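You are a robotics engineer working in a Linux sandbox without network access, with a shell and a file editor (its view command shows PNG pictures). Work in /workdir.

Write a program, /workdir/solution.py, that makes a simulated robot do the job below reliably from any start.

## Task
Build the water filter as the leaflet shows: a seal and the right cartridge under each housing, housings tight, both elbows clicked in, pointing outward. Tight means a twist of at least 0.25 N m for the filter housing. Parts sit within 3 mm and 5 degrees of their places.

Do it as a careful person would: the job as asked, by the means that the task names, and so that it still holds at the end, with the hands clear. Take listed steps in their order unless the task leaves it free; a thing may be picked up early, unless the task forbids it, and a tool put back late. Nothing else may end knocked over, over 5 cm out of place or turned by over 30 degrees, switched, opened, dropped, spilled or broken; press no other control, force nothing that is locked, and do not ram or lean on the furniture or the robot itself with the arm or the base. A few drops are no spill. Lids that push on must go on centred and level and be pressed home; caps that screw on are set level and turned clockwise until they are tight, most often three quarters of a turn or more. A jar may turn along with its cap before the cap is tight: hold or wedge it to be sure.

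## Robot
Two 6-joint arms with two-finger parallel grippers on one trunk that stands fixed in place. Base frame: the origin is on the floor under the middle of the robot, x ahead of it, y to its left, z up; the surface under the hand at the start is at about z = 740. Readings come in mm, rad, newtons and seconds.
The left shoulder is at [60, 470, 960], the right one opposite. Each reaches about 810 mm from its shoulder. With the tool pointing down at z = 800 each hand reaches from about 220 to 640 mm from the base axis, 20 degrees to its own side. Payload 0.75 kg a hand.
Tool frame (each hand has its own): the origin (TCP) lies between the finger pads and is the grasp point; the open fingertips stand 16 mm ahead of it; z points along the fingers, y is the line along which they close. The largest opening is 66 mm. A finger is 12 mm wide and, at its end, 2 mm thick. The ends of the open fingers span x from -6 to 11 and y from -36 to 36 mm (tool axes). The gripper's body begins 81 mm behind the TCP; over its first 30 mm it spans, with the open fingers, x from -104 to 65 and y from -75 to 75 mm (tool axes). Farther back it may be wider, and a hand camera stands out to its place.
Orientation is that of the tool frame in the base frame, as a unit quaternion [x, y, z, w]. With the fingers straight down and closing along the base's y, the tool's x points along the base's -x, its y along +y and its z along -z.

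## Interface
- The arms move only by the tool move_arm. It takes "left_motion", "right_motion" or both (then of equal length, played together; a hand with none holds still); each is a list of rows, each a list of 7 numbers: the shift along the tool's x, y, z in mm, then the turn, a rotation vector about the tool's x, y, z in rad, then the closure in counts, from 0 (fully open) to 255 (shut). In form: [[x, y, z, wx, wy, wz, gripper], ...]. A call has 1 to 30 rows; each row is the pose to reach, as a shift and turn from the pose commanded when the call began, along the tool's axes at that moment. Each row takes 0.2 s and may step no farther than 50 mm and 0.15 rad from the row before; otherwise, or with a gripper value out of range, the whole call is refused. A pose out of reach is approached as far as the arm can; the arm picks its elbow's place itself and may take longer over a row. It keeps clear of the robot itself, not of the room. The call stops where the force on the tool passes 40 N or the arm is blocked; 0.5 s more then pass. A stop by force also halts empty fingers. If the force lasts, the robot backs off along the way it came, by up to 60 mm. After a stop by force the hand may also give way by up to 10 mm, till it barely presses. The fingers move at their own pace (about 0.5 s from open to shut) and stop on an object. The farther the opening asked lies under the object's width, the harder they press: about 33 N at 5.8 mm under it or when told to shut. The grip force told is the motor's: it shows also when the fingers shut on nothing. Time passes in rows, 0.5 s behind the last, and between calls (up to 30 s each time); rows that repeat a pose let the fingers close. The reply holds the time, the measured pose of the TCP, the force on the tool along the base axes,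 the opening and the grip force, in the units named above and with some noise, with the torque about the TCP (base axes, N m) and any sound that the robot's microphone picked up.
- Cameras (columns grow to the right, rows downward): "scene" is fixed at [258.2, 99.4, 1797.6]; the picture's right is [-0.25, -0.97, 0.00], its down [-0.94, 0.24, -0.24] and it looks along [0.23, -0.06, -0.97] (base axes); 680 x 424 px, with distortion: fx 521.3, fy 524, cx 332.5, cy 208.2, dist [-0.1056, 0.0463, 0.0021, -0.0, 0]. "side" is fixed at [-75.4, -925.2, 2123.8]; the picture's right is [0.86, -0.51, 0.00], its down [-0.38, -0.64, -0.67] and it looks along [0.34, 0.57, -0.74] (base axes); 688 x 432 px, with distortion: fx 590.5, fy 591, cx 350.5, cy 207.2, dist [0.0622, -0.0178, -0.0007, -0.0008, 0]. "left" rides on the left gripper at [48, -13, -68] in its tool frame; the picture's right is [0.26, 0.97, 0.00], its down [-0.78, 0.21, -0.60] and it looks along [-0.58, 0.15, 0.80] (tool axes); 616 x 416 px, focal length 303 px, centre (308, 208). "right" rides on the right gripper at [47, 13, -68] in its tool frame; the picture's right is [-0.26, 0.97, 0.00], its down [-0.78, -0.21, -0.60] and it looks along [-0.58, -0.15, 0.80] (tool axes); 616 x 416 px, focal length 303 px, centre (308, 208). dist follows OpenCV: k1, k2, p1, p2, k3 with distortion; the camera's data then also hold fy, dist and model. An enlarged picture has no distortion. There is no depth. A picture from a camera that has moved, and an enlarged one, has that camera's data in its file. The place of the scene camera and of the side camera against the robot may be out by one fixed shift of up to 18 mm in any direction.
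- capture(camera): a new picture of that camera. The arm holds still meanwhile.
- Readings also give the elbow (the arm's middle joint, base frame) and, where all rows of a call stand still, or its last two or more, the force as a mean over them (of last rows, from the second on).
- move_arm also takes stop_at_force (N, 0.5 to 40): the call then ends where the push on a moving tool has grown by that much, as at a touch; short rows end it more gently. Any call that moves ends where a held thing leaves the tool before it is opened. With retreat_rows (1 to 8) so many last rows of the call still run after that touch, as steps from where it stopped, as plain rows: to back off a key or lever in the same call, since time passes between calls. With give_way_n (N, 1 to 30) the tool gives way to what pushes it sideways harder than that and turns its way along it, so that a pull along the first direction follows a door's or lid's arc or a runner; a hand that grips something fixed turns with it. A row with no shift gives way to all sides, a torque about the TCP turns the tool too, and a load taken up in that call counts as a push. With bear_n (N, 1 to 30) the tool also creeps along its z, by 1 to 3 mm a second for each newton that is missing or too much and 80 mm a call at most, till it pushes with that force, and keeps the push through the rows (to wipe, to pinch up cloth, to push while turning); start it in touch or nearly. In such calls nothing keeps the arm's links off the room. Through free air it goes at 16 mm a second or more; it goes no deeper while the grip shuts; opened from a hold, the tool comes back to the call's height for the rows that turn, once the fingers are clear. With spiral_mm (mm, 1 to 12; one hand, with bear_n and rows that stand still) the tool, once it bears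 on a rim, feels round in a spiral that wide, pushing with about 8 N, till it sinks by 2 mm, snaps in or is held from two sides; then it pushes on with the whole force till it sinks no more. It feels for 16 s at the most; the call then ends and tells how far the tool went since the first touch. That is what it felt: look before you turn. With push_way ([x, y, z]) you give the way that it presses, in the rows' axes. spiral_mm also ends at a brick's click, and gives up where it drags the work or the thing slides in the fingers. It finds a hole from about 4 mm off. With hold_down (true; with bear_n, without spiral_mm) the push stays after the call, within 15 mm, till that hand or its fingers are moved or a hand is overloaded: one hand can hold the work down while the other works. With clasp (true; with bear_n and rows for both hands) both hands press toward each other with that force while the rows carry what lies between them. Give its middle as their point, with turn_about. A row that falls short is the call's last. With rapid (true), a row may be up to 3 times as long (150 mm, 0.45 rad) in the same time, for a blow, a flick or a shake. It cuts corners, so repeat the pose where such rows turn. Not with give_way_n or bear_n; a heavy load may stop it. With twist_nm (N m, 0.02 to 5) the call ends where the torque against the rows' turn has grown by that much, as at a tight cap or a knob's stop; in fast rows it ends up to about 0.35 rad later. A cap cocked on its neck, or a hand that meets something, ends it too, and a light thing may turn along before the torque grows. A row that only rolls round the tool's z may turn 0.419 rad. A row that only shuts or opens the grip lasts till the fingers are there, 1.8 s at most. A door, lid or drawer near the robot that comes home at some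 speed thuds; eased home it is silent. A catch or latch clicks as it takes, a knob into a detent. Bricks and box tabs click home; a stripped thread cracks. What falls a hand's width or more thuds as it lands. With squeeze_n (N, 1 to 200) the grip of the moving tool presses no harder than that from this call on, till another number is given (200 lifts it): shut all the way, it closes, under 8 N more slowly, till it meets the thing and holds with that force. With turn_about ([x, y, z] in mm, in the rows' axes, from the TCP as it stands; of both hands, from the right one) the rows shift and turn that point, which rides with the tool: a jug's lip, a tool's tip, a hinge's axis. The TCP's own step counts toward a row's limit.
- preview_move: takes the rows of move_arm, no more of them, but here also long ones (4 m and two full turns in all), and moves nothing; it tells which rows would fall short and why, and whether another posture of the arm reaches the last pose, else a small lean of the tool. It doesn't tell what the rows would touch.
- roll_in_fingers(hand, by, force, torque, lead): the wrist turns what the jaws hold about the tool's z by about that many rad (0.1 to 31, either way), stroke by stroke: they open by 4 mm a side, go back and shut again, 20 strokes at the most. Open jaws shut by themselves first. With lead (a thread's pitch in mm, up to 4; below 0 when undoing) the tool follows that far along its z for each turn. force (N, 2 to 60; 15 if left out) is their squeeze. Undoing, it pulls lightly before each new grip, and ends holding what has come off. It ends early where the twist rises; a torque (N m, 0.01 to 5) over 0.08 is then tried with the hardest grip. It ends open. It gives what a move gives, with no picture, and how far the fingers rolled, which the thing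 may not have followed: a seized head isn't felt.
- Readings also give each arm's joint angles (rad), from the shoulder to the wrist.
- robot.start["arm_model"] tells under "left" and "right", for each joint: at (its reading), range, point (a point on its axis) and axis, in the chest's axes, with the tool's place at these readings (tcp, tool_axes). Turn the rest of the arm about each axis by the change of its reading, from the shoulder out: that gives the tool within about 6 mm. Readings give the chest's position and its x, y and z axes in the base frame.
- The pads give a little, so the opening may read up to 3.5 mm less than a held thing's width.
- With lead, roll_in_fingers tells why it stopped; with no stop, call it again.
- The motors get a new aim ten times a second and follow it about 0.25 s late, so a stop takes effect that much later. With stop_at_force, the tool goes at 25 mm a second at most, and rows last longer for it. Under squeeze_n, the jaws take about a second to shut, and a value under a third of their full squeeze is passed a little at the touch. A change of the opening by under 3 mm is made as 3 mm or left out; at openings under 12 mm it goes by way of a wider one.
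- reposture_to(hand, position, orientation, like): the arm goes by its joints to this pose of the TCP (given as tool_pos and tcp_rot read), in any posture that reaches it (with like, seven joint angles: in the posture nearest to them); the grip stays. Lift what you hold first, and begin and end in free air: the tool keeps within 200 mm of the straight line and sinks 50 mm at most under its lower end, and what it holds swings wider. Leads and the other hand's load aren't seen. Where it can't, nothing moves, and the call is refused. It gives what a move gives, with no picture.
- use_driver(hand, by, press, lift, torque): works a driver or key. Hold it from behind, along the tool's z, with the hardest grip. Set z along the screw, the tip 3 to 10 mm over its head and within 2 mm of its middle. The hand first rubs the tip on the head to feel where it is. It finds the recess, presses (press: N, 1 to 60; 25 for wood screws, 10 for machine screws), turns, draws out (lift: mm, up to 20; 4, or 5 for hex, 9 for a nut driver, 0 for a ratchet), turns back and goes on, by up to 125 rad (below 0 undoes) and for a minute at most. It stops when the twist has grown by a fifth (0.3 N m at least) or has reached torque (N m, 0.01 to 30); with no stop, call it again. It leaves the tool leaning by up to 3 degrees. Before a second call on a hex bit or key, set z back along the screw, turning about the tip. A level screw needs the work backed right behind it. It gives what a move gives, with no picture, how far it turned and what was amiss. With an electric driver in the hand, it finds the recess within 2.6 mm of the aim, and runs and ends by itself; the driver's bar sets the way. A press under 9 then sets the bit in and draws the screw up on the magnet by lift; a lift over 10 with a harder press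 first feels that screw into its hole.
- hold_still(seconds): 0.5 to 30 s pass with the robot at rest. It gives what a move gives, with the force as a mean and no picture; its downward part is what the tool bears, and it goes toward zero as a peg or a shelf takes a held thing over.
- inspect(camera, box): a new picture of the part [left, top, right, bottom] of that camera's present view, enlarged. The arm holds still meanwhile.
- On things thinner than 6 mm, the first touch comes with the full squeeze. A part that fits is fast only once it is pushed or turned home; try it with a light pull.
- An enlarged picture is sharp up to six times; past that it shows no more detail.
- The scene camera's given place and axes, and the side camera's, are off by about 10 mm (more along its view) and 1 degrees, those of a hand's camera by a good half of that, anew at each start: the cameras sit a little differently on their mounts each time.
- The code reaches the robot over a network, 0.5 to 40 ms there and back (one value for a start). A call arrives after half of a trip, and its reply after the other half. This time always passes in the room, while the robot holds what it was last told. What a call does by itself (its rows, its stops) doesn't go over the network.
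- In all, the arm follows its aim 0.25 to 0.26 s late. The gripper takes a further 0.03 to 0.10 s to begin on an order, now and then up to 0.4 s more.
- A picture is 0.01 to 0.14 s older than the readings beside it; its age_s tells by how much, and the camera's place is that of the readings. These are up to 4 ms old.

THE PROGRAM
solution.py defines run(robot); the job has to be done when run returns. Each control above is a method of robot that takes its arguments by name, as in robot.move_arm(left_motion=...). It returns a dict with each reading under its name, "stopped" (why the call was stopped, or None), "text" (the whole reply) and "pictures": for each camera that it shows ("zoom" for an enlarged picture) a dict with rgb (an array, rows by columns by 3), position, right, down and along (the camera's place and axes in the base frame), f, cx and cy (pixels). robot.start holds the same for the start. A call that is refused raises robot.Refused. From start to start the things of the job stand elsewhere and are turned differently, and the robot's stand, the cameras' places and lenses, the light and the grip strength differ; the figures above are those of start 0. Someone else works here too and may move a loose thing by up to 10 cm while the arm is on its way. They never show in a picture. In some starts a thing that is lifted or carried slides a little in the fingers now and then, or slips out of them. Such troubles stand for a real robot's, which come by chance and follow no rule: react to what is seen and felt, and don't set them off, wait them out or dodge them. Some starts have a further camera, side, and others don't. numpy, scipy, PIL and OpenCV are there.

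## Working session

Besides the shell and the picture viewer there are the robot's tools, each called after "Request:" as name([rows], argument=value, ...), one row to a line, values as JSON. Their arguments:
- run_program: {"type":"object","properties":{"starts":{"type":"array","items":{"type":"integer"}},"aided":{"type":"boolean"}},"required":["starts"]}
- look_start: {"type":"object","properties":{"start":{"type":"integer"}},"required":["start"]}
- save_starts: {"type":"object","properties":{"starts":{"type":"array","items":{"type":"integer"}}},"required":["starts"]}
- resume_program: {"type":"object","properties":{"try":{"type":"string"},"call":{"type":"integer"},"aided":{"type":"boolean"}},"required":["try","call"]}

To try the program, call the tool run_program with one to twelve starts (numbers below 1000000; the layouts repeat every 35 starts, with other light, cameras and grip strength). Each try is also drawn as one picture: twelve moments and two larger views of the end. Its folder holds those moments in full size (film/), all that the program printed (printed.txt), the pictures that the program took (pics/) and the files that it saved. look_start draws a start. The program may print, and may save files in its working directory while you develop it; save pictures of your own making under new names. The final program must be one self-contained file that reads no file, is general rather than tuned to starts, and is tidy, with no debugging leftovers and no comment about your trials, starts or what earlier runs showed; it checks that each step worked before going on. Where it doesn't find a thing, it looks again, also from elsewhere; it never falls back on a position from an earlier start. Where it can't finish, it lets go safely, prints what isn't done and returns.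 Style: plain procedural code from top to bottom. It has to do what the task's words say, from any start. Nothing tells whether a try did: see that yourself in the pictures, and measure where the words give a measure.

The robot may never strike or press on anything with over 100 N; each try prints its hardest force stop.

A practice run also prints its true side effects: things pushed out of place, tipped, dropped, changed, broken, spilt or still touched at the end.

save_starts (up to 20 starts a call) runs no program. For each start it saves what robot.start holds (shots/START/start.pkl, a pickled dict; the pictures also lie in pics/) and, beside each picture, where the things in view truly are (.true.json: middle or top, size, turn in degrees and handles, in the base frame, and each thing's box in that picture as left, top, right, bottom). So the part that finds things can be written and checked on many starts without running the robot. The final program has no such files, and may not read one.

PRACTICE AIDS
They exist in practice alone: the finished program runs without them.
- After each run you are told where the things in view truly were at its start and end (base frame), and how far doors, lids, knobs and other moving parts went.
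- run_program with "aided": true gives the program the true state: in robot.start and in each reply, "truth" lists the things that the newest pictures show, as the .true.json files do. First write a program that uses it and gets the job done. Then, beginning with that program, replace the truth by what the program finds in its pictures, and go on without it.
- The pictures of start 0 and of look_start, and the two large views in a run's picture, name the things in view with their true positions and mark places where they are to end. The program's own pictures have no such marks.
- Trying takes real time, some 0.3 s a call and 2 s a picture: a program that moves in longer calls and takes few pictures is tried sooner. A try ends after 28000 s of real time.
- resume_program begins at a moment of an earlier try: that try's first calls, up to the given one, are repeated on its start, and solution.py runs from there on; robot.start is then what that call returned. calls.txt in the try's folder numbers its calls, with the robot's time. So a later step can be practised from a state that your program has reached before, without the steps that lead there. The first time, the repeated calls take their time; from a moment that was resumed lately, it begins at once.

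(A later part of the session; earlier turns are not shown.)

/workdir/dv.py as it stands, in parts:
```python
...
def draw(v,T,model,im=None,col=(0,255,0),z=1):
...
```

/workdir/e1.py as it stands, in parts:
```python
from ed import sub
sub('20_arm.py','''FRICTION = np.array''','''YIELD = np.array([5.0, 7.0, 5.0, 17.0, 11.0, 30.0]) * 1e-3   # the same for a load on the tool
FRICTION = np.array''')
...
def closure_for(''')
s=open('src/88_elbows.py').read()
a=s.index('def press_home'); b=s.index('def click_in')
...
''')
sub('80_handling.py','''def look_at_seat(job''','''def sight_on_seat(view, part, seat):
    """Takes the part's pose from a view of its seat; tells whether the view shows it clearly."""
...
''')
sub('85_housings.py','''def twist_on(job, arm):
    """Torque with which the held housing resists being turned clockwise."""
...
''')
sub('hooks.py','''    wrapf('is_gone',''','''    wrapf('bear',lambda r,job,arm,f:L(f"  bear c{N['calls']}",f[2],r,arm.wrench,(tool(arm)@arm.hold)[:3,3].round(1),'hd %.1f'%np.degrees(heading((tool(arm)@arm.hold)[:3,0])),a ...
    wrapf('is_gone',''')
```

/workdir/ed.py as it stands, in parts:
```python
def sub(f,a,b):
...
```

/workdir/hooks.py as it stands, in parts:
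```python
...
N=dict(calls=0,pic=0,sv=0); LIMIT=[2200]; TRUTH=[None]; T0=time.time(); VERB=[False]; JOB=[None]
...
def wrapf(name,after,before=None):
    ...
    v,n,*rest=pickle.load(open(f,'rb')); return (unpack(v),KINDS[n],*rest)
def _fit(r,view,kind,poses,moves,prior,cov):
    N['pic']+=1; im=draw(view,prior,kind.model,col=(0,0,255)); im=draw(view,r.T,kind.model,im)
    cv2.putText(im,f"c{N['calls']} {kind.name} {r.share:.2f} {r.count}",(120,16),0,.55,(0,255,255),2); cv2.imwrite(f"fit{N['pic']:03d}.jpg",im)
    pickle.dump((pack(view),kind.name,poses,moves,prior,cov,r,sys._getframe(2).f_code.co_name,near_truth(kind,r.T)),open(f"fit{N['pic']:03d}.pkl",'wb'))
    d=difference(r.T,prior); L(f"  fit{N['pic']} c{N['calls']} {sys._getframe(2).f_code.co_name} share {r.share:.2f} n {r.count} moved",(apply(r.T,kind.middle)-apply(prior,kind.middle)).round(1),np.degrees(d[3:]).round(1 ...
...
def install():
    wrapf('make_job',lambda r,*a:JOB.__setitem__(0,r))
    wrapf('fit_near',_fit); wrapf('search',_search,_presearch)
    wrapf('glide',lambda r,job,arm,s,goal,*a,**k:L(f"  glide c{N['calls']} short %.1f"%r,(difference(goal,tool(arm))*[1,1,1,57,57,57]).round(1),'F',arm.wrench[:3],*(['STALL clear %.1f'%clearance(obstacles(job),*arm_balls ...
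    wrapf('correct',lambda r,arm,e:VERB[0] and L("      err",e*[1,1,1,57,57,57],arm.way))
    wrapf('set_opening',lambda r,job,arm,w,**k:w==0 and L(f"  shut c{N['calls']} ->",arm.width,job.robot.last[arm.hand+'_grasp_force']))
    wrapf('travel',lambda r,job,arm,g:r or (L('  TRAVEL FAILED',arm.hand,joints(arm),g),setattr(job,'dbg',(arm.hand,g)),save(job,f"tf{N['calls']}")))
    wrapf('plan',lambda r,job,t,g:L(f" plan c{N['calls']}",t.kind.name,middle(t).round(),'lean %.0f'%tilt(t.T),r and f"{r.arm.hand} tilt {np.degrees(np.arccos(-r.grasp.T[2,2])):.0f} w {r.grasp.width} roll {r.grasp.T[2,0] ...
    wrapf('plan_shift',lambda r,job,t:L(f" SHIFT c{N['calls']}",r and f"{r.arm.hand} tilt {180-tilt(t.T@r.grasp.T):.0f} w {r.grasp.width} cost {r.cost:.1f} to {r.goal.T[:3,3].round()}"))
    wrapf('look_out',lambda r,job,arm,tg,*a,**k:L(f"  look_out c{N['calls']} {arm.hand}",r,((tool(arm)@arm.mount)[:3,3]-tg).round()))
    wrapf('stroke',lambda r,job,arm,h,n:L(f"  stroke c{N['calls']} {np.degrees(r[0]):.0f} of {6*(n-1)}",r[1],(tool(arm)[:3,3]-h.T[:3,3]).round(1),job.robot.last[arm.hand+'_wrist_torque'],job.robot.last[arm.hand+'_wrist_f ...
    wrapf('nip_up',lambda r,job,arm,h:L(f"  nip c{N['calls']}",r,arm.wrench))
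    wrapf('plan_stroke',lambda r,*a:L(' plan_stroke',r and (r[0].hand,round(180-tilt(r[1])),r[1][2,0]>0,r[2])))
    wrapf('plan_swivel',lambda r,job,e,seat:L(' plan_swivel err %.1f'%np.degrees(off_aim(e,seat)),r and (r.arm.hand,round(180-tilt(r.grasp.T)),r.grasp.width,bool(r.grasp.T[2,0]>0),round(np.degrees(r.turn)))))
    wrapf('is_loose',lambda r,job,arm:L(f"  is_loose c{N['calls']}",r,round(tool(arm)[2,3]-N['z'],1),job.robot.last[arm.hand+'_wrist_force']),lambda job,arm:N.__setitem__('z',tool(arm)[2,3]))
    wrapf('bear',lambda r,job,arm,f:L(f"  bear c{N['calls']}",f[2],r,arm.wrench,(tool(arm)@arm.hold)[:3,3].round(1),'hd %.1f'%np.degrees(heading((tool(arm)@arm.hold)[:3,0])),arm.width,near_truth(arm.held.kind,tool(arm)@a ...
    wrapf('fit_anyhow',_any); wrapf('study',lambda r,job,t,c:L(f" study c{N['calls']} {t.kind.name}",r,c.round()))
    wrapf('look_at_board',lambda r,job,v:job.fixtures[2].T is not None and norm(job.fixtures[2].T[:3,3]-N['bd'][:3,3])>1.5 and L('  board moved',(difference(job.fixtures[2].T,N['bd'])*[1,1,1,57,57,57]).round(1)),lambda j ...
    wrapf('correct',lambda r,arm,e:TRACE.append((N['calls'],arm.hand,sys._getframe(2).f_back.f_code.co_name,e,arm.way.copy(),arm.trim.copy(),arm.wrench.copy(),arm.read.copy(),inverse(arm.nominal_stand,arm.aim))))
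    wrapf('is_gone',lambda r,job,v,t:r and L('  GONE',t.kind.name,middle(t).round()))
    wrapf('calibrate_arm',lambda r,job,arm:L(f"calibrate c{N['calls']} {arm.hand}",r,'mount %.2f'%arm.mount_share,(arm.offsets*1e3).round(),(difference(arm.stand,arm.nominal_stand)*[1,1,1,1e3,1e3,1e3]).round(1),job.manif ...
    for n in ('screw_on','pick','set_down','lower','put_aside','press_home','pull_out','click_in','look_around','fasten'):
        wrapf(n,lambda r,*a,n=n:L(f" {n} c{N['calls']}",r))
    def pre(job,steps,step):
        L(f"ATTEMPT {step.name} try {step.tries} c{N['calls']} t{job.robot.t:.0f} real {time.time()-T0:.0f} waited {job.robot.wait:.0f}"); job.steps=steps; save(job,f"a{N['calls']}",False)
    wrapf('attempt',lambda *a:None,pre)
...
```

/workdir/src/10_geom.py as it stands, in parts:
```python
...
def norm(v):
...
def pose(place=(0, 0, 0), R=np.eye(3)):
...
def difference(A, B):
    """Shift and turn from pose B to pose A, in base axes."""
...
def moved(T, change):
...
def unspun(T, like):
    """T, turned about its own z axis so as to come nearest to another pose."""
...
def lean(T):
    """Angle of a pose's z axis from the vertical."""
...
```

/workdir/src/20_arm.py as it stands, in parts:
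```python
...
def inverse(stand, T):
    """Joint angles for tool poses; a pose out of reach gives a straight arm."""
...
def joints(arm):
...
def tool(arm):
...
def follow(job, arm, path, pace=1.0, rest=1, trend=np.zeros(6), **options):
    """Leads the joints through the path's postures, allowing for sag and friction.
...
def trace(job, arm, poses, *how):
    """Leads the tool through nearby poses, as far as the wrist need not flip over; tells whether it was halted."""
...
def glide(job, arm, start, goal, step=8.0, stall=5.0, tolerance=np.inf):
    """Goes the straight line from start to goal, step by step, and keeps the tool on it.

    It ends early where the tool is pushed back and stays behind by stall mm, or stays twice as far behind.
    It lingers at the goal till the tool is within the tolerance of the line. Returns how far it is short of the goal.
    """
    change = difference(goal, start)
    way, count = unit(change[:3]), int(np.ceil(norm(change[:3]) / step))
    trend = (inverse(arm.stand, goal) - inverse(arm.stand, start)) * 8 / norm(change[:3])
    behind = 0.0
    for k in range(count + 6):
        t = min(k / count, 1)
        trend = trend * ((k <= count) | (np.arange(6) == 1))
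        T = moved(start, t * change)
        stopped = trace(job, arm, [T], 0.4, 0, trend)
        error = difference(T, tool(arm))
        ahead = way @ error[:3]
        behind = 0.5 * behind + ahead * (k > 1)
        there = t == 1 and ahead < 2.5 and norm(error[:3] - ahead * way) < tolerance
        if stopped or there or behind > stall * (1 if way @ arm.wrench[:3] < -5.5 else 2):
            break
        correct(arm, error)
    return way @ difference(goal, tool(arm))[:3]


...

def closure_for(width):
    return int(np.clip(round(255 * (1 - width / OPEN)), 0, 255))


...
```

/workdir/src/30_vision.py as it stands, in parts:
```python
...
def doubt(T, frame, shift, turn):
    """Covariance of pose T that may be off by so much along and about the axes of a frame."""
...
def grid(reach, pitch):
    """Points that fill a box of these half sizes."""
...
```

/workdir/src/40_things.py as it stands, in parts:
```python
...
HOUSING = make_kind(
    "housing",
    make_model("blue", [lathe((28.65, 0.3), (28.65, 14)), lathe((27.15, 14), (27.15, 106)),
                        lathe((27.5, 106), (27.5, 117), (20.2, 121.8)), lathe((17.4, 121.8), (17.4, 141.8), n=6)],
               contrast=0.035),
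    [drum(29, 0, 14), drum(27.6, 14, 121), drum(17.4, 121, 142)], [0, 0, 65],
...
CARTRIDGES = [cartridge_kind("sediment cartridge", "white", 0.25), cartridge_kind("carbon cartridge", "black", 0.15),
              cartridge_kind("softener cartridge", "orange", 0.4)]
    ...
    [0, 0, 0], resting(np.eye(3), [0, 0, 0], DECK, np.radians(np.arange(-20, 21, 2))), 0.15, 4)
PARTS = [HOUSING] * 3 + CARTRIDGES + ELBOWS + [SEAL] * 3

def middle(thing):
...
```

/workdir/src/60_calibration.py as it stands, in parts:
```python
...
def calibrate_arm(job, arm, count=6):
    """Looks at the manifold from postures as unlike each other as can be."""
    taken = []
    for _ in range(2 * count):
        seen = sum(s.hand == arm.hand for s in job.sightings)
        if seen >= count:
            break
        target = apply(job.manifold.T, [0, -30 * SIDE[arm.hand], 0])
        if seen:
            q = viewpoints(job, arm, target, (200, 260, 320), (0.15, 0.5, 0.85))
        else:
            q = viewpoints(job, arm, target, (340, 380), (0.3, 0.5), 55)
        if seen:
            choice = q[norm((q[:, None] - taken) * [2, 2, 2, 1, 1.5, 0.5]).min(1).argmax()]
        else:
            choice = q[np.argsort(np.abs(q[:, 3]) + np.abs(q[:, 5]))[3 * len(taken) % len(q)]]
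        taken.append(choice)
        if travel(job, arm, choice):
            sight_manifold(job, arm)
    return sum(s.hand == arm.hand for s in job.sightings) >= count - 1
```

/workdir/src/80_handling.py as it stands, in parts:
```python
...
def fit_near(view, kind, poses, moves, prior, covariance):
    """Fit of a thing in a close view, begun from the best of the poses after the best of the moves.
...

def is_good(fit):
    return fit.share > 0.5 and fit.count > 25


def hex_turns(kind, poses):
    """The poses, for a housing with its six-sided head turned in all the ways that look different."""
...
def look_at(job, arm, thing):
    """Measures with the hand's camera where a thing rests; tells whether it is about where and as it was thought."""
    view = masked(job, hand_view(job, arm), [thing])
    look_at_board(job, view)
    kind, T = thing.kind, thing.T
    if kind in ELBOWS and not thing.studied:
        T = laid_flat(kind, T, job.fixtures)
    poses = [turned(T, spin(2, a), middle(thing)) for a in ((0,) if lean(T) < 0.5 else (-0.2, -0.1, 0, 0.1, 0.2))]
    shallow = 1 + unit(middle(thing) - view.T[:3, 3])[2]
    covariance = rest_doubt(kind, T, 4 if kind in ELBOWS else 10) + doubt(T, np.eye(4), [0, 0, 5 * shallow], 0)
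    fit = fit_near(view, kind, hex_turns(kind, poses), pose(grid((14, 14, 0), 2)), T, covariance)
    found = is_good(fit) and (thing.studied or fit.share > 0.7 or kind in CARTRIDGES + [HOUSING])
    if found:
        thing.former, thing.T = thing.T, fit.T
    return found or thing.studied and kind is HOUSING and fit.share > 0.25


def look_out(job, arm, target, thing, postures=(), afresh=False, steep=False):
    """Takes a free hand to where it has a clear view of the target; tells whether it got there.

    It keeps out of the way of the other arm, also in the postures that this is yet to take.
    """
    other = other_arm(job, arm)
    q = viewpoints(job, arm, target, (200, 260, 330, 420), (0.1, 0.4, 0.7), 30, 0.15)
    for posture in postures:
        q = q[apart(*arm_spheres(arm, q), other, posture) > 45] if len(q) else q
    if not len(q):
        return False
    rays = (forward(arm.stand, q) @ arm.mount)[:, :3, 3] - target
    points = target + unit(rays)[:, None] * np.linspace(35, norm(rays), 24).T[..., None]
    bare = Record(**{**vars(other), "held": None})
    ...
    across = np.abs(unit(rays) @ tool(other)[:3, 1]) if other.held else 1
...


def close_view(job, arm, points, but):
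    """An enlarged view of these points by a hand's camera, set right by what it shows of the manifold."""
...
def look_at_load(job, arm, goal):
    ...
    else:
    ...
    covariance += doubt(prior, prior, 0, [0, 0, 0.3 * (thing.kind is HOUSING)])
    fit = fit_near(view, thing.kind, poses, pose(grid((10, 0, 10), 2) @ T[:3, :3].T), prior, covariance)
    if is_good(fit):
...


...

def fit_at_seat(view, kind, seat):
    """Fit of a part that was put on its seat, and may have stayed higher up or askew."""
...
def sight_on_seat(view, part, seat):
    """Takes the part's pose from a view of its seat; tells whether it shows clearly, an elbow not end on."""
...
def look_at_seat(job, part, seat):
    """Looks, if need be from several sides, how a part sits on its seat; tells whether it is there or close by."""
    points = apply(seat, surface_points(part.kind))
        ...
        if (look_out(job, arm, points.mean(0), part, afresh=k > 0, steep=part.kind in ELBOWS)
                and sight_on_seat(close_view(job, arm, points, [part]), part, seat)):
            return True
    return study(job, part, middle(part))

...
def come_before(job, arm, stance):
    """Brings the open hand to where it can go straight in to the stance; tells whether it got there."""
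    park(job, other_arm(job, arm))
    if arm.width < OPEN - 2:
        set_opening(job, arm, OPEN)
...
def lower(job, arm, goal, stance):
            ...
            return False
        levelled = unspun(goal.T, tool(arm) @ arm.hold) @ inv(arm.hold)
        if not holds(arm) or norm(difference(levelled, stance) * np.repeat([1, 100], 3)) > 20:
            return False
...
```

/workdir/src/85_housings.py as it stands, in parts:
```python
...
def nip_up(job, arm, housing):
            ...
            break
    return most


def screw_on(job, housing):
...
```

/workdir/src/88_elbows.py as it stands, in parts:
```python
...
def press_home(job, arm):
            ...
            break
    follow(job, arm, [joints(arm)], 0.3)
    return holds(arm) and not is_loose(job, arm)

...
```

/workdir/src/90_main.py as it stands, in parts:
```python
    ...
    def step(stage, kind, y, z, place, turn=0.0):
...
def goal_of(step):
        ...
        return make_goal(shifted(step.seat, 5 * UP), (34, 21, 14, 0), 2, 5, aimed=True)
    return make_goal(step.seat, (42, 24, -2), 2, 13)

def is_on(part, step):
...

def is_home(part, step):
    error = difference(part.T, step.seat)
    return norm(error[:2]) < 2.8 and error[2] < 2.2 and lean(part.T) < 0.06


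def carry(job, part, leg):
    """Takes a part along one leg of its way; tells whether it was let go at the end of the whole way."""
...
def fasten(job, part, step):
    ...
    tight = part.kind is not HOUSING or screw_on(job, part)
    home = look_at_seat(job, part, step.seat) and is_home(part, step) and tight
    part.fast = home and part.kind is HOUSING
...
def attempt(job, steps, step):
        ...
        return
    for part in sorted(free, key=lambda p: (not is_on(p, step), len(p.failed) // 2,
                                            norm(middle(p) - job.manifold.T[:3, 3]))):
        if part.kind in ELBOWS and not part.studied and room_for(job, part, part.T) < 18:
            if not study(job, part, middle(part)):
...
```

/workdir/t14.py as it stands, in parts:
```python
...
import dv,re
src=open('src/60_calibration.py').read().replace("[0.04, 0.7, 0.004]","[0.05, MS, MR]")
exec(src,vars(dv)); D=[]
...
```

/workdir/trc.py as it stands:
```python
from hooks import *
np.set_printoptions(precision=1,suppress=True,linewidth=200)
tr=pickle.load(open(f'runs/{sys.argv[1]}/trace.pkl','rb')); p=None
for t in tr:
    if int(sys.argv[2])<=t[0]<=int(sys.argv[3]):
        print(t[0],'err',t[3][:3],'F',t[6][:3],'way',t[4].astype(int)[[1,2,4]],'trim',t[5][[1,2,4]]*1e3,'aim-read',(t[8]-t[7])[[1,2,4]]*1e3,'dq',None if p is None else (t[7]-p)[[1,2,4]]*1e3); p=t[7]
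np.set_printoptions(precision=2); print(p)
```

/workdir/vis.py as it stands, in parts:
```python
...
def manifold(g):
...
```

```bash
cd /workdir && python - <<'EOF'
from ed import sub
f='80_handling.py'
sub(f,'''def is_good(fit):''','''def fit_loose(view, kind, poses, moves, prior, covariance):
    """The same; where that explains little, a long thing is also sought farther along its own axis."""
    fits = [fit_near(view, kind, poses, moves, prior, covariance)]
    if kind in LONG and fits[0].share < 0.75:
        for slide in pose(np.outer([-36, -18, 18, 36], UP)):
            fit = fit_near(view, kind, [T @ slide for T in poses], moves, prior @ slide,
                           covariance + doubt(prior, prior, 8 * UP, 0))
            if fit.share > max(0.7, fits[0].share + 0.2):
                fits.append(fit)
    return max(fits, key=lambda fit: fit.share * fit.count)


def is_good(fit):''')
sub(f,'fit = fit_near(view, kind, hex_turns(kind, poses), pose(grid((14','fit = fit_loose(view, kind, hex_turns(kind, poses), pose(grid((14')
sub(f,'kind in CARTRIDGES + [HOUSING])','kind in LONG)')
sub(f,'fit = fit_near(view, thing.kind, poses,','fit = fit_loose(view, thing.kind, poses,')
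sub('40_things.py','PARTS = [HOUSING]','LONG = CARTRIDGES + [HOUSING]\nPARTS = [HOUSING]')
sub('./hooks.py',"""    N['pic']+=1; im=draw(view,prior""","""    N['pic']+=1; im=draw(view,prior""")
s=open('hooks.py').read()
s=s.replace("def _fit(r,view,kind,poses,moves,prior,cov):\n","def _fit(r,view,kind,poses,moves,prior,cov):\n    if sys._getframe(2).f_code.co_name=='fit_loose': return\n").replace("wrapf('fit_near',_fit);","wrapf('fit_near',_fit); wrapf('fit_loose',_fit);")
open('hooks.py','w').write(s)
EOF
python lg.py 040_start21 240 330 'shut' | cut -c1-170 | head -40; python lg.py 040_start27 200 305 'shut' | cut -c1-170 | head -50
```

```text
ATTEMPT sediment cartridge at the inlet end try 1 c240 t366 real 711 waited 378
plan c240 sediment cartridge [370. 359. 791.] lean 0 left tilt 10 w 41 roll False cost 0.1 to [477. 84. 792.] final True
fit20 c242 look_at share 0.71 n 114 moved [0.9 1.3 0.2] [0.1 -0.1 -2.6] lean 0.3 | te [3. 0.7 -0.2] tilt 0 yaw 170.0
glide c249 short 0.0 [-0.1 0.1 -0. -0.1 0.1 0.2] F [1.3 -0.7 3.5]
pick c251 True
look_out c253 right True [-286. -113. 124.]
fit21 c254 look_at_load share 0.77 n 87 moved [0.3 -0. 0.8] [-0.5 -0.7 -0.2] lean 0.6 | te [3.5 1.6 -0.7] tilt 1 yaw 118.0
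glide c263 short -2.1 [-0.6 -0.3 2.1 -0.2 0.1 0.1] F [6.4 -6.8 1.9]
fit22 c264 look_at_load share 0.90 n 101 moved [0.2 0.1 -1.] [0. -0.4 -0.] lean 0.6 | te [2.2 0.9 0.1] tilt 0 yaw 118.0
glide c268 short 18.8 [-5.8 4.5 -18.8 1.4 1.7 -0.] F [9.2 -7.3 12.] STALL clear 60.0
lower c268 False
look_out c271 right True [-158. -226. 314.]
fit23 c272 look_at_load share 0.90 n 82 moved [-1.3 1.5 0.3] [4.2 3.7 0.1] lean 5.1 | te [2.6 1.2 -0.1] tilt 5 yaw 113.0
glide c281 short -1.4 [2.1 -0.4 1.4 -0.3 -0.6 0.1] F [1.5 -2.4 -4.7]
fit24 c282 look_at_load share 0.93 n 88 moved [-0.1 0.1 0.2] [0.1 0.1 -0.] lean 0.8 | te [2.7 0.9 0.2] tilt 1 yaw 113.0
glide c286 short 19.8 [-3.7 2.8 -19.8 1.4 1.5 -0.2] F [7.4 -7.9 7.4] STALL clear 60.0
lower c286 False
look_out c289 right True [-226. -90. 97.]
fit25 c290 look_at_load share 0.75 n 88 moved [-0.6 0.7 -4.7] [1.1 1.2 0.] lean 2.2 | te [2.9 0.9 4.9] tilt 2 yaw 113.0
glide c299 short -1.6 [0.9 -1.1 1.6 -0.2 -0.6 -0.1] F [6.7 -7.6 -2.5]
fit26 c300 look_at_load share 0.90 n 102 moved [0.2 0.2 4.9] [0.1 -0.1 0.] lean 0.6 | te [2.2 1.1 0.7] tilt 1 yaw 113.0
glide c304 short 20.0 [-1.7 1.8 -20. 1.1 1.1 -0.2] F [0.5 -3.3 7.] STALL clear 60.0
lower c304 False
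look_out c307 right True [-125. -178. 247.]
fit27 c308 look_at_load share 0.88 n 87 moved [-0.1 0. 0.4] [0.6 0.6 -0.] lean 1.3 | te [2.9 1.6 -0.3] tilt 1 yaw 113.0
glide c313 short 0.2 [0.1 0.1 -0.2 0. 0.3 0.] F [2.8 -1.9 2.7]
fit28 c314 look_at_load share 0.87 n 87 moved [-0.1 0. -0.3] [-0.1 0.1 0.1] lean 0.2 | te [3.1 1.6 0.] tilt 0 yaw 113.0
glide c319 short 2.2 [-1.2 0.6 -2.2 0. 0.2 -0.1] F [1.6 -2.3 4.5]
lower c319 True
set_down c319 True
look_out c323 left True [-95. 132. 116.]
fit29 c324 fit_at_seat share 0.90 n 120 moved [0.1 -0.5 1.] [0.3 -0. -3.3] lean 0.3 | te [4. 1. -1.] tilt 0 yaw 113.0
fasten c324 True
ATTEMPT carbon cartridge at the middle try 1 c200 t341 real 682 waited 348
plan c200 carbon cartridge [316. 128. 791.] lean 0 left tilt 20 w 41 roll False cost 0.3 to [485. -4. 792.] final True
board moved [-0.7 2.2 -0. 0. 0. -0.]
fit18 c202 look_at share 0.84 n 139 moved [-0.7 -1.1 -0.6] [0.4 0. 4.2] lean 0.1 | te [-5.7 3.5 0.3] tilt 0 yaw 105.0
glide c209 short 0.2 [0.9 -0.3 -0.1 -0.1 -0.3 -0.4] F [-3.4 6. 1.7]
pick c211 True
look_out c213 right True [-230. -70. 100.]
fit19 c214 look_at_load share 0.88 n 95 moved [1.3 -0.9 -0.1] [0. -0.7 -0.1] lean 0.8 | te [-7. 3.3 0.8] tilt 1 yaw 144.0
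glide c218 short 0.5 [0.4 0.1 -0.5 -0.2 0.1 0.1] F [-6.2 5.5 -0.7]
fit20 c219 look_at_load share 0.90 n 94 moved [0.1 0.4 1.3] [-0. -0.4 -0.] lean 0.5 | te [-6.9 3.4 -0.7] tilt 0 yaw 144.0
glide c223 short 20.5 [-2.5 4.4 -20.5 1.6 1.3 0.1] F [5.8 -9.2 11.9] STALL clear 60.0
lower c223 False
look_out c226 right True [-133. -228. 197.]
fit21 c227 look_at_load share 0.93 n 69 moved [-1.8 1.8 -1.5] [2.8 2.9 -0.1] lean 3.9 | te [-5.7 2.4 0.1] tilt 4 yaw 145.0
glide c236 short 1.7 [-0.4 1.4 -1.7 0. -0. 0.1] F [10.8 -13.1 -1.5]
fit22 c237 look_at_load share 0.90 n 75 moved [0.1 -0.4 1.1] [-0.6 0.1 0.] lean 0.6 | te [-5.6 2.5 0.3] tilt 0 yaw 145.0
glide c241 short 20.2 [-3. 2.1 -20.2 1.2 1.3 -0.1] F [8.2 -10. 6.5] STALL clear 60.0
lower c241 False
look_out c244 right True [-292. -93. 124.]
fit23 c245 look_at_load share 0.88 n 93 moved [0.2 0.4 -0.8] [2.2 1.3 -0.1] lean 2.6 | te [-6. 3.2 0.9] tilt 3 yaw 145.0
glide c254 short -1.6 [1. -0.3 1.6 -0.5 -0.5 0.2] F [0.7 0.8 -5.7]
fit24 c255 look_at_load share 0.90 n 94 moved [0.4 0. 0.2] [0.2 -0.5 -0.1] lean 0.6 | te [-7.2 3.1 0.3] tilt 1 yaw 145.0
glide c259 short 19.4 [-1.5 2.9 -19.4 1.4 1.1 0.1] F [8.2 -10.2 5.3] STALL clear 60.0
lower c259 False
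look_out c262 right True [-105. -180. 153.]
fit25 c263 look_at_load share 0.93 n 57 moved [-1.4 1.4 0.] [1.5 1.5 -0.1] lean 2.1 | te [-6. 1.4 0.3] tilt 2 yaw 145.0
glide c272 short -1.6 [-0.2 -1.2 1.6 -0.3 -0.3 -0.2] F [3.3 -4.1 -4.]
fit26 c273 look_at_load share 0.85 n 58 moved [-0.1 0. -0.] [-0.1 0.1 -0.] lean 0.5 | te [-6. 1.4 0.6] tilt 1 yaw 145.0
glide c277 short 19.5 [-0.9 3.3 -19.5 1.2 0.9 0.3] F [5.6 -6.7 2.3] STALL clear 60.0
lower c277 False
look_out c280 right True [-291. -93. 124.]
fit27 c281 look_at_load share 0.88 n 93 moved [1. -0.6 -0.] [0.8 0.3 -0.1] lean 0.8 | te [-6.8 2.3 1.] tilt 1 yaw 145.0
glide c290 short -1.1 [0. -1. 1.1 -0.1 -0.1 -0.] F [-6.7 9.5 -1.3]
fit28 c291 look_at_load share 0.90 n 93 moved [0.3 0.1 -0.1] [0.1 -0.4 0.1] lean 0.3 | te [-7.3 2.6 1.2] tilt 1 yaw 145.0
glide c296 short 1.6 [-1.2 -0.5 -1.6 0.1 0.1 -0.1] F [-1.6 3.3 3.4]
lower c296 True
set_down c296 True
look_out c300 left True [-121. 96. 130.]
fit29 c301 fit_at_seat share 0.88 n 145 moved [0.2 -1.2 0.1] [0.2 0.4 -0.2] lean 0.4 | te [-5.4 3.9 -0.1] tilt 0 yaw 145.0
fasten c301 True
```

```bash
cd /workdir && python trc.py 040_start21 255 304 | cut -c1-170; python trc.py 040_start27 215 241 | cut -c1-170
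```

```text
255 err [ 3.1 -3.2  8.7] F [-13.7  10.6  -1.4] way [ 1  1 -1] trim [  0.9 -12.8   6.2] aim-read [-15.9 -25.6  -0.4] dq None
256 err [ 2.  -2.3  4.5] F [-10.7   8.8  -0.6] way [ 1  1 -1] trim [  1.3 -19.1   7.6] aim-read [-15.9 -22.9  -4.9] dq [ 4.2 -1.3 -6.8]
257 err [-0.  -0.5  0.4] F [-6.   5.6  0.9] way [ 1  1 -1] trim [  0.3 -17.8   5.6] aim-read [-16.3 -15.3  -6.1] dq [  4.4  -0.3 -14.6]
258 err [-1.7  0.8 -3.9] F [ 0.7 -1.9  4.3] way [ 1  1 -1] trim [ -0.9 -10.4   0.5] aim-read [-14.9  -4.8  -9.5] dq [  1.7   3.7 -15.6]
259 err [-1.5  0.9 -0.6] F [ 3.5 -2.   3.6] way [ 1  1 -1] trim [-2.7 -6.6 -0.3] aim-read [-16.7  -7.7  -2.3] dq [  0.6  10.2 -12.2]
260 err [-0.7 -0.5  4.1] F [ 5.9 -4.8  2.1] way [ 1  1 -1] trim [-4.3 -9.3  3.9] aim-read [-18.9 -18.5   7.5] dq [  0.4  14.7 -10.6]
261 err [ 1.2 -0.7  3.3] F [-8.6  8.  -2.7] way [ 1 -1  1] trim [ -4.9 -12.5   5.5] aim-read [-20.8 -32.2   2. ] dq [ 0.3 -4.1 12.6]
262 err [0.3 0.8 1.4] F [-9.5  8.4 -2.9] way [ 1 -1 -1] trim [ -6.1 -12.1   6.1] aim-read [-21.  -30.3   2.5] dq [-0.3 -5.2 -1.8]
263 err [-0.6 -0.3  2.1] F [ 6.4 -6.8  1.9] way [ 1  1 -1] trim [ -7.5 -12.4   7.4] aim-read [-22.5 -16.7   5.2] dq [ 0.2  2.  -2.2]
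265 err [ 3.6 -2.   4.1] F [-11.1   8.4  -2.8] way [ 1  1 -1] trim [ -5.5 -21.2   9.7] aim-read [-19.9 -29.4  -0.9] dq [ 0.1  1.3 19.2]
266 err [ 1.5 -1.3 -1.9] F [-12.2  10.1  -0.3] way [ 1  1 -1] trim [ -3.3 -22.4   6.5] aim-read [-15.5 -23.1  -7.9] dq [ 2.2 -1.7 -8.8]
267 err [-2.5  1.1 -6.7] F [-1.3  2.2  4.1] way [ 1  1 -1] trim [ -3.2 -13.9   1. ] aim-read [-12.5 -11.7  -4. ] dq [  4.4  -0.1 -24.8]
273 err [ 1.2 -1.1 18.6] F [ 12.1 -12.5  -1.2] way [ 1  1 -1] trim [-10.2  -5.9   7.6] aim-read [-45.2  -3.5  -5.2] dq [-69.7 113.6 -95.7]
274 err [ 0.8 -1.1 12.4] F [ 13.  -10.9  -0.9] way [ 1  1 -1] trim [-16.7 -10.2  12.6] aim-read [-44.2  -9.8   1.8] dq [ -6.5  12.7 -16.3]
275 err [ 1.1 -1.4  7.1] F [ 8.9 -9.8 -1.7] way [ 1  1 -1] trim [-20.8 -11.7  12.3] aim-read [-45.2  -5.9  -7.5] dq [-0.7  3.4 -2.3]
276 err [-0.  -0.8  3.5] F [ 11.1 -11.3  -1.1] way [ 1  1 -1] trim [-23.2 -11.7  11.8] aim-read [-42.1  -9.7  -0.5] dq [ -1.9  13.4 -23.6]
277 err [-0.  -1.   3.5] F [ 11.3 -11.9  -1.4] way [ 1  1 -1] trim [-25.6 -11.8  11.3] aim-read [-44.4  -9.9  -1.2] dq [-0.1  0.2  0.2]
278 err [ 0.4 -0.5  1.7] F [ 8.7 -9.1 -1.6] way [ 1  1 -1] trim [-26.3 -12.6  11.4] aim-read [-41.  -15.2   3.6] dq [-5.8  5.2 -5.3]
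279 err [ 0.7 -1.4  1.8] F [ 5.9 -5.7 -1.8] way [ 1  1 -1] trim [-26.5 -14.3  10.8] aim-read [-41.3 -16.   -0.4] dq [-0.3  0.   4.1]
280 err [1.2 0.2 1.3] F [10.  -8.1 -1.9] way [ 1  1 -1] trim [-26.8 -15.1  10.6] aim-read [-40.9 -17.9   2.7] dq [-0.6  0.2 -3.7]
281 err [ 2.1 -0.4  1.4] F [ 1.5 -2.4 -4.7] way [ 1  1 -1] trim [-26.6 -17.    9.3] aim-read [-41.3 -18.1  -4.2] dq [ 0.  -0.7  6.7]
283 err [ 1.1 -1.3  0.6] F [-3.1  2.5 -4.3] way [ 1  1 -1] trim [-26.4 -17.6   6.6] aim-read [-41.7 -15.9  -9.9] dq [-0.5 -1.1  0.5]
284 err [-1.9  0.7 -6.7] F [ 3.3 -2.7 -1.7] way [ 1  1 -1] trim [-25.5 -10.4   0.4] aim-read [-34.6  -7.1  -9.3] dq [ -0.8   2.  -20.8]
285 err [-2.8  1.2 -9.1] F [ 5.6 -6.1  1.5] way [ 1  1 -1] trim [-23.2  -2.9  -4.8] aim-read [-27.4  -4.9  -6.2] dq [  0.2  15.6 -26.5]
291 err [ 1.2 -2.1 19. ] F [ 12.3 -11.2  -0.8] way [ 1  1 -1] trim [-9.3 -8.1  8.8] aim-read [-42.2  -9.9  -1.9] dq [-12.8  -7.4  41.9]
292 err [ 1.1 -2.3 13.3] F [ 8.2 -7.4 -2.1] way [ 1  1 -1] trim [-15.9 -13.2  12.7] aim-read [-44.9 -10.5  -4.7] dq [-1.8  4.7 -5.2]
293 err [1.4 0.4 6.5] F [ 11.  -11.4  -1.8] way [ 1  1 -1] trim [-20.6 -12.9  12.1] aim-read [-44.8  -6.2  -6.4] dq [ -1.7   2.1 -11. ]
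294 err [0.4 1.2 2.1] F [ 10.1 -10.2  -0.5] way [ 1  1 -1] trim [-23.6 -10.1  10.2] aim-read [-42.5  -5.4  -2.9] dq [ -1.6  10.6 -20.5]
295 err [-0.4  0.5  1.9] F [ 7.9 -9.  -1.6] way [ 1  1 -1] trim [-26.6  -7.1   8.3] aim-read [-45.3  -2.3  -4.6] dq [-0.2 -0.2 -0.1]
296 err [-1.2 -2.3  2.6] F [ 12.3 -11.1  -1.9] way [ 1  1 -1] trim [-27.8  -8.2   8.7] aim-read [-43.3 -10.4   0.3] dq [-5.  11.1 -6.9]
297 err [ 1.1 -1.7  2.8] F [ 2.1 -2.3 -3.3] way [ 1  1 -1] trim [-28.3 -10.4   8. ] aim-read [-44.4 -11.3  -6. ] dq [-0.2 -0.3  6.7]
298 err [ 1.5 -0.7  2.6] F [ 8.6 -5.8 -3.1] way [ 1  1 -1] trim [-28.9 -12.3   7.5] aim-read [-44.7 -13.6  -4.9] dq [-0.2  0.1 -1.8]
299 err [ 0.9 -1.1  1.6] F [ 6.7 -7.6 -2.5] way [ 1  1 -1] trim [-29.1 -13.8   6.7] aim-read [-43.7 -15.3  -5.2] dq [-1.6 -0.1 -0.2]
301 err [-1.   0.7 -4.6] F [ 9.5 -8.8 -0.9] way [ 1  1 -1] trim [-28.6  -8.6   2.1] aim-read [-39.   -6.6  -7.4] dq [ -0.9  -0.2 -13.5]
302 err [-0.4  1.4 -6.9] F [ 7.1 -8.5  0.6] way [ 1  1 -1] trim [-26.   -4.2  -2.3] aim-read [-31.7  -6.7  -7.4] dq [ -0.3  16.1 -21.9]
303 err [-0.9  1.5 -8.7] F [ 4.1 -3.5  1.5] way [ 1  1 -1] trim [-21.7  -0.7  -5.3] aim-read [-22.6  -9.3  -2.2] dq [  0.4  17.3 -26.7]
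[ 0.75  0.63  1.22 -0.01  0.98 -0.13]
215 err [ 2.3 -0.7  5. ] F [ 2.7 -3.  -4.9] way [-1  1 -1] trim [ 0.6 -6.9  2.5] aim-read [-49.5 -10.   -9.2] dq None
216 err [ 1.2  2.2 -2.7] F [ 10.7 -12.9  -0.9] way [-1  1 -1] trim [-0.5 -1.4 -0.9] aim-read [-47.4   1.9 -10.4] dq [ -2.    2.1 -16.8]
217 err [ 0.7  1.1 -0.6] F [ 12.1 -13.9  -1.9] way [-1  1 -1] trim [-0.2 -1.5 -0.2] aim-read [-42.8 -10.5  -0. ] dq [ -5.4  37.3 -33.5]
220 err [1.9 0.1 2.4] F [-12.2  12.7  -2.4] way [ 1  1 -1] trim [ 0.9 -6.3  2.1] aim-read [-12.8 -15.2  -2. ] dq [13.4  5.7 -4. ]
221 err [ 0.7  1.2 -2.7] F [-2.5  1.6  1.3] way [ 1  1 -1] trim [ 0.6 -2.3 -1.1] aim-read [-13.8  -0.5 -11.1] dq [ 3.8 -1.2 -8.7]
222 err [-0.5  2.2 -8. ] F [ 0.3 -0.7  5.4] way [ 1  1 -1] trim [ 0.5  7.9 -8. ] aim-read [-10.1  11.3 -16.3] dq [ -1.4   9.  -17.4]
228 err [ 1.7 -0.8 18.8] F [ 14.6 -16.5  -1.6] way [ 1  1 -1] trim [-9.2 -5.6  5.5] aim-read [-48.3   7.2 -18.3] dq [-52.3  85.2 -57.6]
229 err [ 1.2 -0.8 11.5] F [ 12.3 -14.7  -1.3] way [ 1  1 -1] trim [-15.1  -8.    7.3] aim-read [-46.8   3.5 -15.8] dq [ -8.5  13.9 -15.1]
230 err [1.  0.1 6.2] F [ 13.6 -15.8  -1.6] way [ 1  1 -1] trim [-19.3  -7.4   6.5] aim-read [-45.4   2.6 -13.6] dq [ -4.5  13.3 -18.1]
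231 err [1.2 0.3 3.6] F [ 12.  -16.4  -1.6] way [ 1  1 -1] trim [-21.4  -7.5   6.2] aim-read [-41.8  -4.4  -7.6] dq [ -4.5  21.5 -23.9]
232 err [ 1.7 -0.   3.9] F [ 3.1 -4.7 -4.6] way [ 1  1 -1] trim [-22.9  -9.3   6.3] aim-read [-42.6  -7.8  -7.9] dq [-1.3  3.2 -0. ]
233 err [ 1.9 -0.6  3.8] F [ 3.8 -5.8 -3.8] way [ 1  1 -1] trim [-23.7 -11.9   5.9] aim-read [-43.4  -9.5 -11.1] dq [-0.5 -0.1  3.3]
234 err [ 1.3 -0.6  3. ] F [-0.5  0.1 -5.5] way [ 1  1 -1] trim [-24.6 -13.4   5.1] aim-read [-43.9 -10.7 -11.3] dq [-0.4 -1.4 -0.2]
235 err [ 0.6  0.3 -0.7] F [ 2.4 -5.2 -3.7] way [ 1  1 -1] trim [-25.9  -9.6   0.6] aim-read [-44.8  -0.9 -18.9] dq [ -0.  -11.3   6.8]
236 err [-0.4  1.4 -1.7] F [ 10.8 -13.1  -1.5] way [ 1  1 -1] trim [-28.   -3.5  -3.1] aim-read [-45.2   2.4 -15.2] dq [-0.8  0.5 -8.1]
238 err [-1.5  0.1 -2.8] F [ 4.3 -3.8 -3.6] way [ 1  1 -1] trim [-28.3   0.5  -5.4] aim-read [-41.   -1.  -10.7] dq [-0.4  0.2  1.5]
239 err [-2.3  1.1 -9.3] F [ 8.3 -9.   0.2] way [ 1  1 -1] trim [-27.5  10.4 -12.3] aim-read [-35.6  11.7 -18.5] dq [ -1.7   5.6 -12.7]
240 err [-2.1  0.3 -7.2] F [ 10.5 -10.5   3.5] way [ 1  1 -1] trim [-24.9  13.9 -13.9] aim-read [-28.6   1.9  -8.3] dq [ -1.5  32.8 -34.8]
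[ 0.85  0.83  0.87 -0.06  1.05  0.15]
```

```bash
cd /workdir && python - <<'EOF'
from ed import sub
f='20_arm.py'
sub(f,'''        trend = trend * ((k <= count) | (np.arange(6) == 1))
        T = moved(start, t * change)
        stopped = trace(job, arm, [T], 0.4, 0, trend)
''','''        T = moved(start, t * change)
        steady = np.abs(inverse(arm.stand, T) - joints(arm)) < 0.012 if k == 0 else (k <= count) | (np.arange(6) == 1)
        stopped = trace(job, arm, [T], 0.4, 0, trend * steady)
''')
sub(f,'''def closure_for(width):''','''def ease(job, arm):
    """Takes the strain off an arm that presses on something."""
    follow(job, arm, [joints(arm)], 0.3)


def closure_for(width):''')
f='88_elbows.py'
s=open('src/'+f).read(); assert s.count('    follow(job, arm, [joints(arm)], 0.3)\n')==2
open('src/'+f,'w').write(s.replace('    follow(job, arm, [joints(arm)], 0.3)\n','    ease(job, arm)\n'))
sub('85_housings.py','''            break
    return most
''','''            break
    ease(job, arm)
    return most
''')
f='80_handling.py'
sub(f,'''        levelled = unspun(goal.T, tool(arm) @ arm.hold) @ inv(arm.hold)
        if not holds''','''        load = (levelled if k else tool(arm)) @ arm.hold
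        level_enough = k > 0 and norm(load[:3, 2] - goal.T[:3, 2]) < 0.012
        levelled = (pose(goal.T[:3, 3], load[:3, :3]) if level_enough else unspun(goal.T, load)) @ inv(arm.hold)
        if not holds''')
sub(f,'''tells whether it got there."""
    for k, (high, low)''','''tells whether it got there."""
    levelled = tool(arm)
    for k, (high, low)''')
sub(f,'load = (levelled if k else tool(arm)) @ arm.hold','load = levelled @ arm.hold')
sub(f,'''def fit_at_seat(view''','''def is_home(part, seat):
    error = difference(part.T, seat)
    return norm(error[:2]) < 2.8 and error[2] < 2.2 and lean(part.T) < 0.06


def fit_at_seat(view''')
sub(f,'''    """Looks, if need be from several sides, how a part sits on its seat; tells whether it is there or close by."""''',
'''    """Looks how a part sits on its seat; tells whether it is there or close by.

    Where the first view is unclear or shows the part amiss, it looks from other sides.
    """''')
sub(f,'''                and sight_on_seat(close_view(job, arm, points, [part]), part, seat)):
''','''                and sight_on_seat(close_view(job, arm, points, [part]), part, seat)
                and (k > 0 or part.kind in ELBOWS or is_home(part, seat))):
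''')
f='90_main.py'
sub(f,'''def is_home(part, step):
    error = difference(part.T, step.seat)
    return norm(error[:2]) < 2.8 and error[2] < 2.2 and lean(part.T) < 0.06


''','')
sub(f,'is_home(part, step) and','is_home(part, step.seat) and')
sub(f,'(42, 24, -2)','(56, 26, -2)')
sub(f,'''    for part in sorted(free, key=lambda p: (not is_on(p, step), len(p.failed) // 2,
                                            norm(middle(p) - job.manifold.T[:3, 3]))):
''','''    in_the_way = [p for p in free if norm(middle(p)[:2] - step.seat[:2, 3]) < 35]
    for part in sorted(in_the_way or free, key=lambda p: (len(p.failed) // 2, norm(middle(p) - job.manifold.T[:3, 3]))):
''')
f='60_calibration.py'
sub(f,'''        if seen:
            choice =''','''        if not len(q):
            break
        if seen:
            choice =''')
EOF
awk 'length>120{print FILENAME":"FNR": "length}' src/*.py; sed -n '/^def glide/,/^def bear/p' src/20_arm.py; cat sim.py | head -40
```

```text
def glide(job, arm, start, goal, step=8.0, stall=5.0, tolerance=np.inf):
    """Goes the straight line from start to goal, step by step, and keeps the tool on it.

    It ends early where the tool is pushed back and stays behind by stall mm, or stays twice as far behind.
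    It lingers at the goal till the tool is within the tolerance of the line. Returns how far it is short of the goal.
    """
    change = difference(goal, start)
    way, count = unit(change[:3]), int(np.ceil(norm(change[:3]) / step))
    trend = (inverse(arm.stand, goal) - inverse(arm.stand, start)) * 8 / norm(change[:3])
    behind = 0.0
    for k in range(count + 6):
        t = min(k / count, 1)
        T = moved(start, t * change)
        steady = np.abs(inverse(arm.stand, T) - joints(arm)) < 0.012 if k == 0 else (k <= count) | (np.arange(6) == 1)
        stopped = trace(job, arm, [T], 0.4, 0, trend * steady)
        error = difference(T, tool(arm))
        ahead = way @ error[:3]
        behind = 0.5 * behind + ahead * (k > 1)
        there = t == 1 and ahead < 2.5 and norm(error[:3] - ahead * way) < tolerance
        if stopped or there or behind > stall * (1 if way @ arm.wrench[:3] < -5.5 else 2):
            break
        correct(arm, error)
    return way @ difference(goal, tool(arm))[:3]


def bear(job, arm, force):
"""offline: jobs built from the truth, to test the planner"""
from dv import *
from tab import truth
import time
MAN=[(478,2),(483,0),(482,100),(472,-15),(485,-12),(470,0),(486,5),(478,-42),(470,0),(475,102),(490,5),(472,2),(465,48),(474,3),(500,-32),(470,108),(483,6),(483,7),(485,50),(480,72),(472,15),(471,-15),(487,-12),(537,50),(483,52),(468,-97),(472,-42),(472,-10),(522,57),(487,88),(463,107),(476,-11),(528,-47),(470,-16),(531,-6)]
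def fake(s,side=1):
    st=pickle.load(open(f'shots/{s}/start.pkl','rb')); job=make_job(Record(start=st))
    for a in job.arms.values(): a.read=parked(a.hand)
    job.manifold.T=pose([*MAN[s],780]); job.fixtures[1].T=pose([MAN[s][0]+190,MAN[s][1]+20,740])
    for t in truth(s):
        n=t['name'].replace('filter ','').replace(' ring','').replace('parts ','')
        for p in job.parts+job.fixtures[2:]:
            if p.kind.name==n and p.T is None:
                c=np.array(t['centre']); y=np.radians(t['yaw'])
                if n=='board': p.T=pose([*c[:2],740],spin(2,y))
                elif t['tilt']==0: p.T=pose([*c[:2],t['foot_top_z'][0]],spin(2,y))
                elif n=='housing': R=spin(2,y)@spin(1,np.pi/2); p.T=pose(c-R@[0,0,71],R)
                else: R=spin(2,y)@spin(0,side*np.pi/2); p.T=pose(c-R@[8,0,6],R)
                break
    return job
def simulate(job,thing,goal):
    out=''
    for k in range(4):
        t0=time.time(); leg=plan(job,thing,goal)
        if leg is None: return out+'NONE'
        tilt=np.degrees(np.arccos(-leg.grasp.T[2,2])); out+=f"{leg.arm.hand[0]}{tilt:.0f}"+(f"({leg.cost:.0f})" if k==0 else '')
        thing.T=leg.goal.T
        if leg.goal is goal: return out
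        out+='>'
if __name__=='__main__':
  for s in map(int,sys.argv[1:]):
    job=fake(s); t0=time.time(); o=[]; used=[]
    for step in list_steps(job):
        c=[p for p in job.parts if p.kind is step.kind and p.T is not None and not any(p is u for u in used)]
        if not c: o.append('?'); continue
        p=min(c,key=lambda p:norm(middle(p)-job.manifold.T[:3,3])); used.append(p)
        o.append(simulate(job,p,goal_of(step))); p.T=step.seat
        if step.kind is HOUSING: f=plan_stroke(job,p); o[-1]+='/%s%d'%(f[0].hand[0],f[2]) if f else '/NOSTROKE'
    print(s,' '.join(o),flush=True)
```

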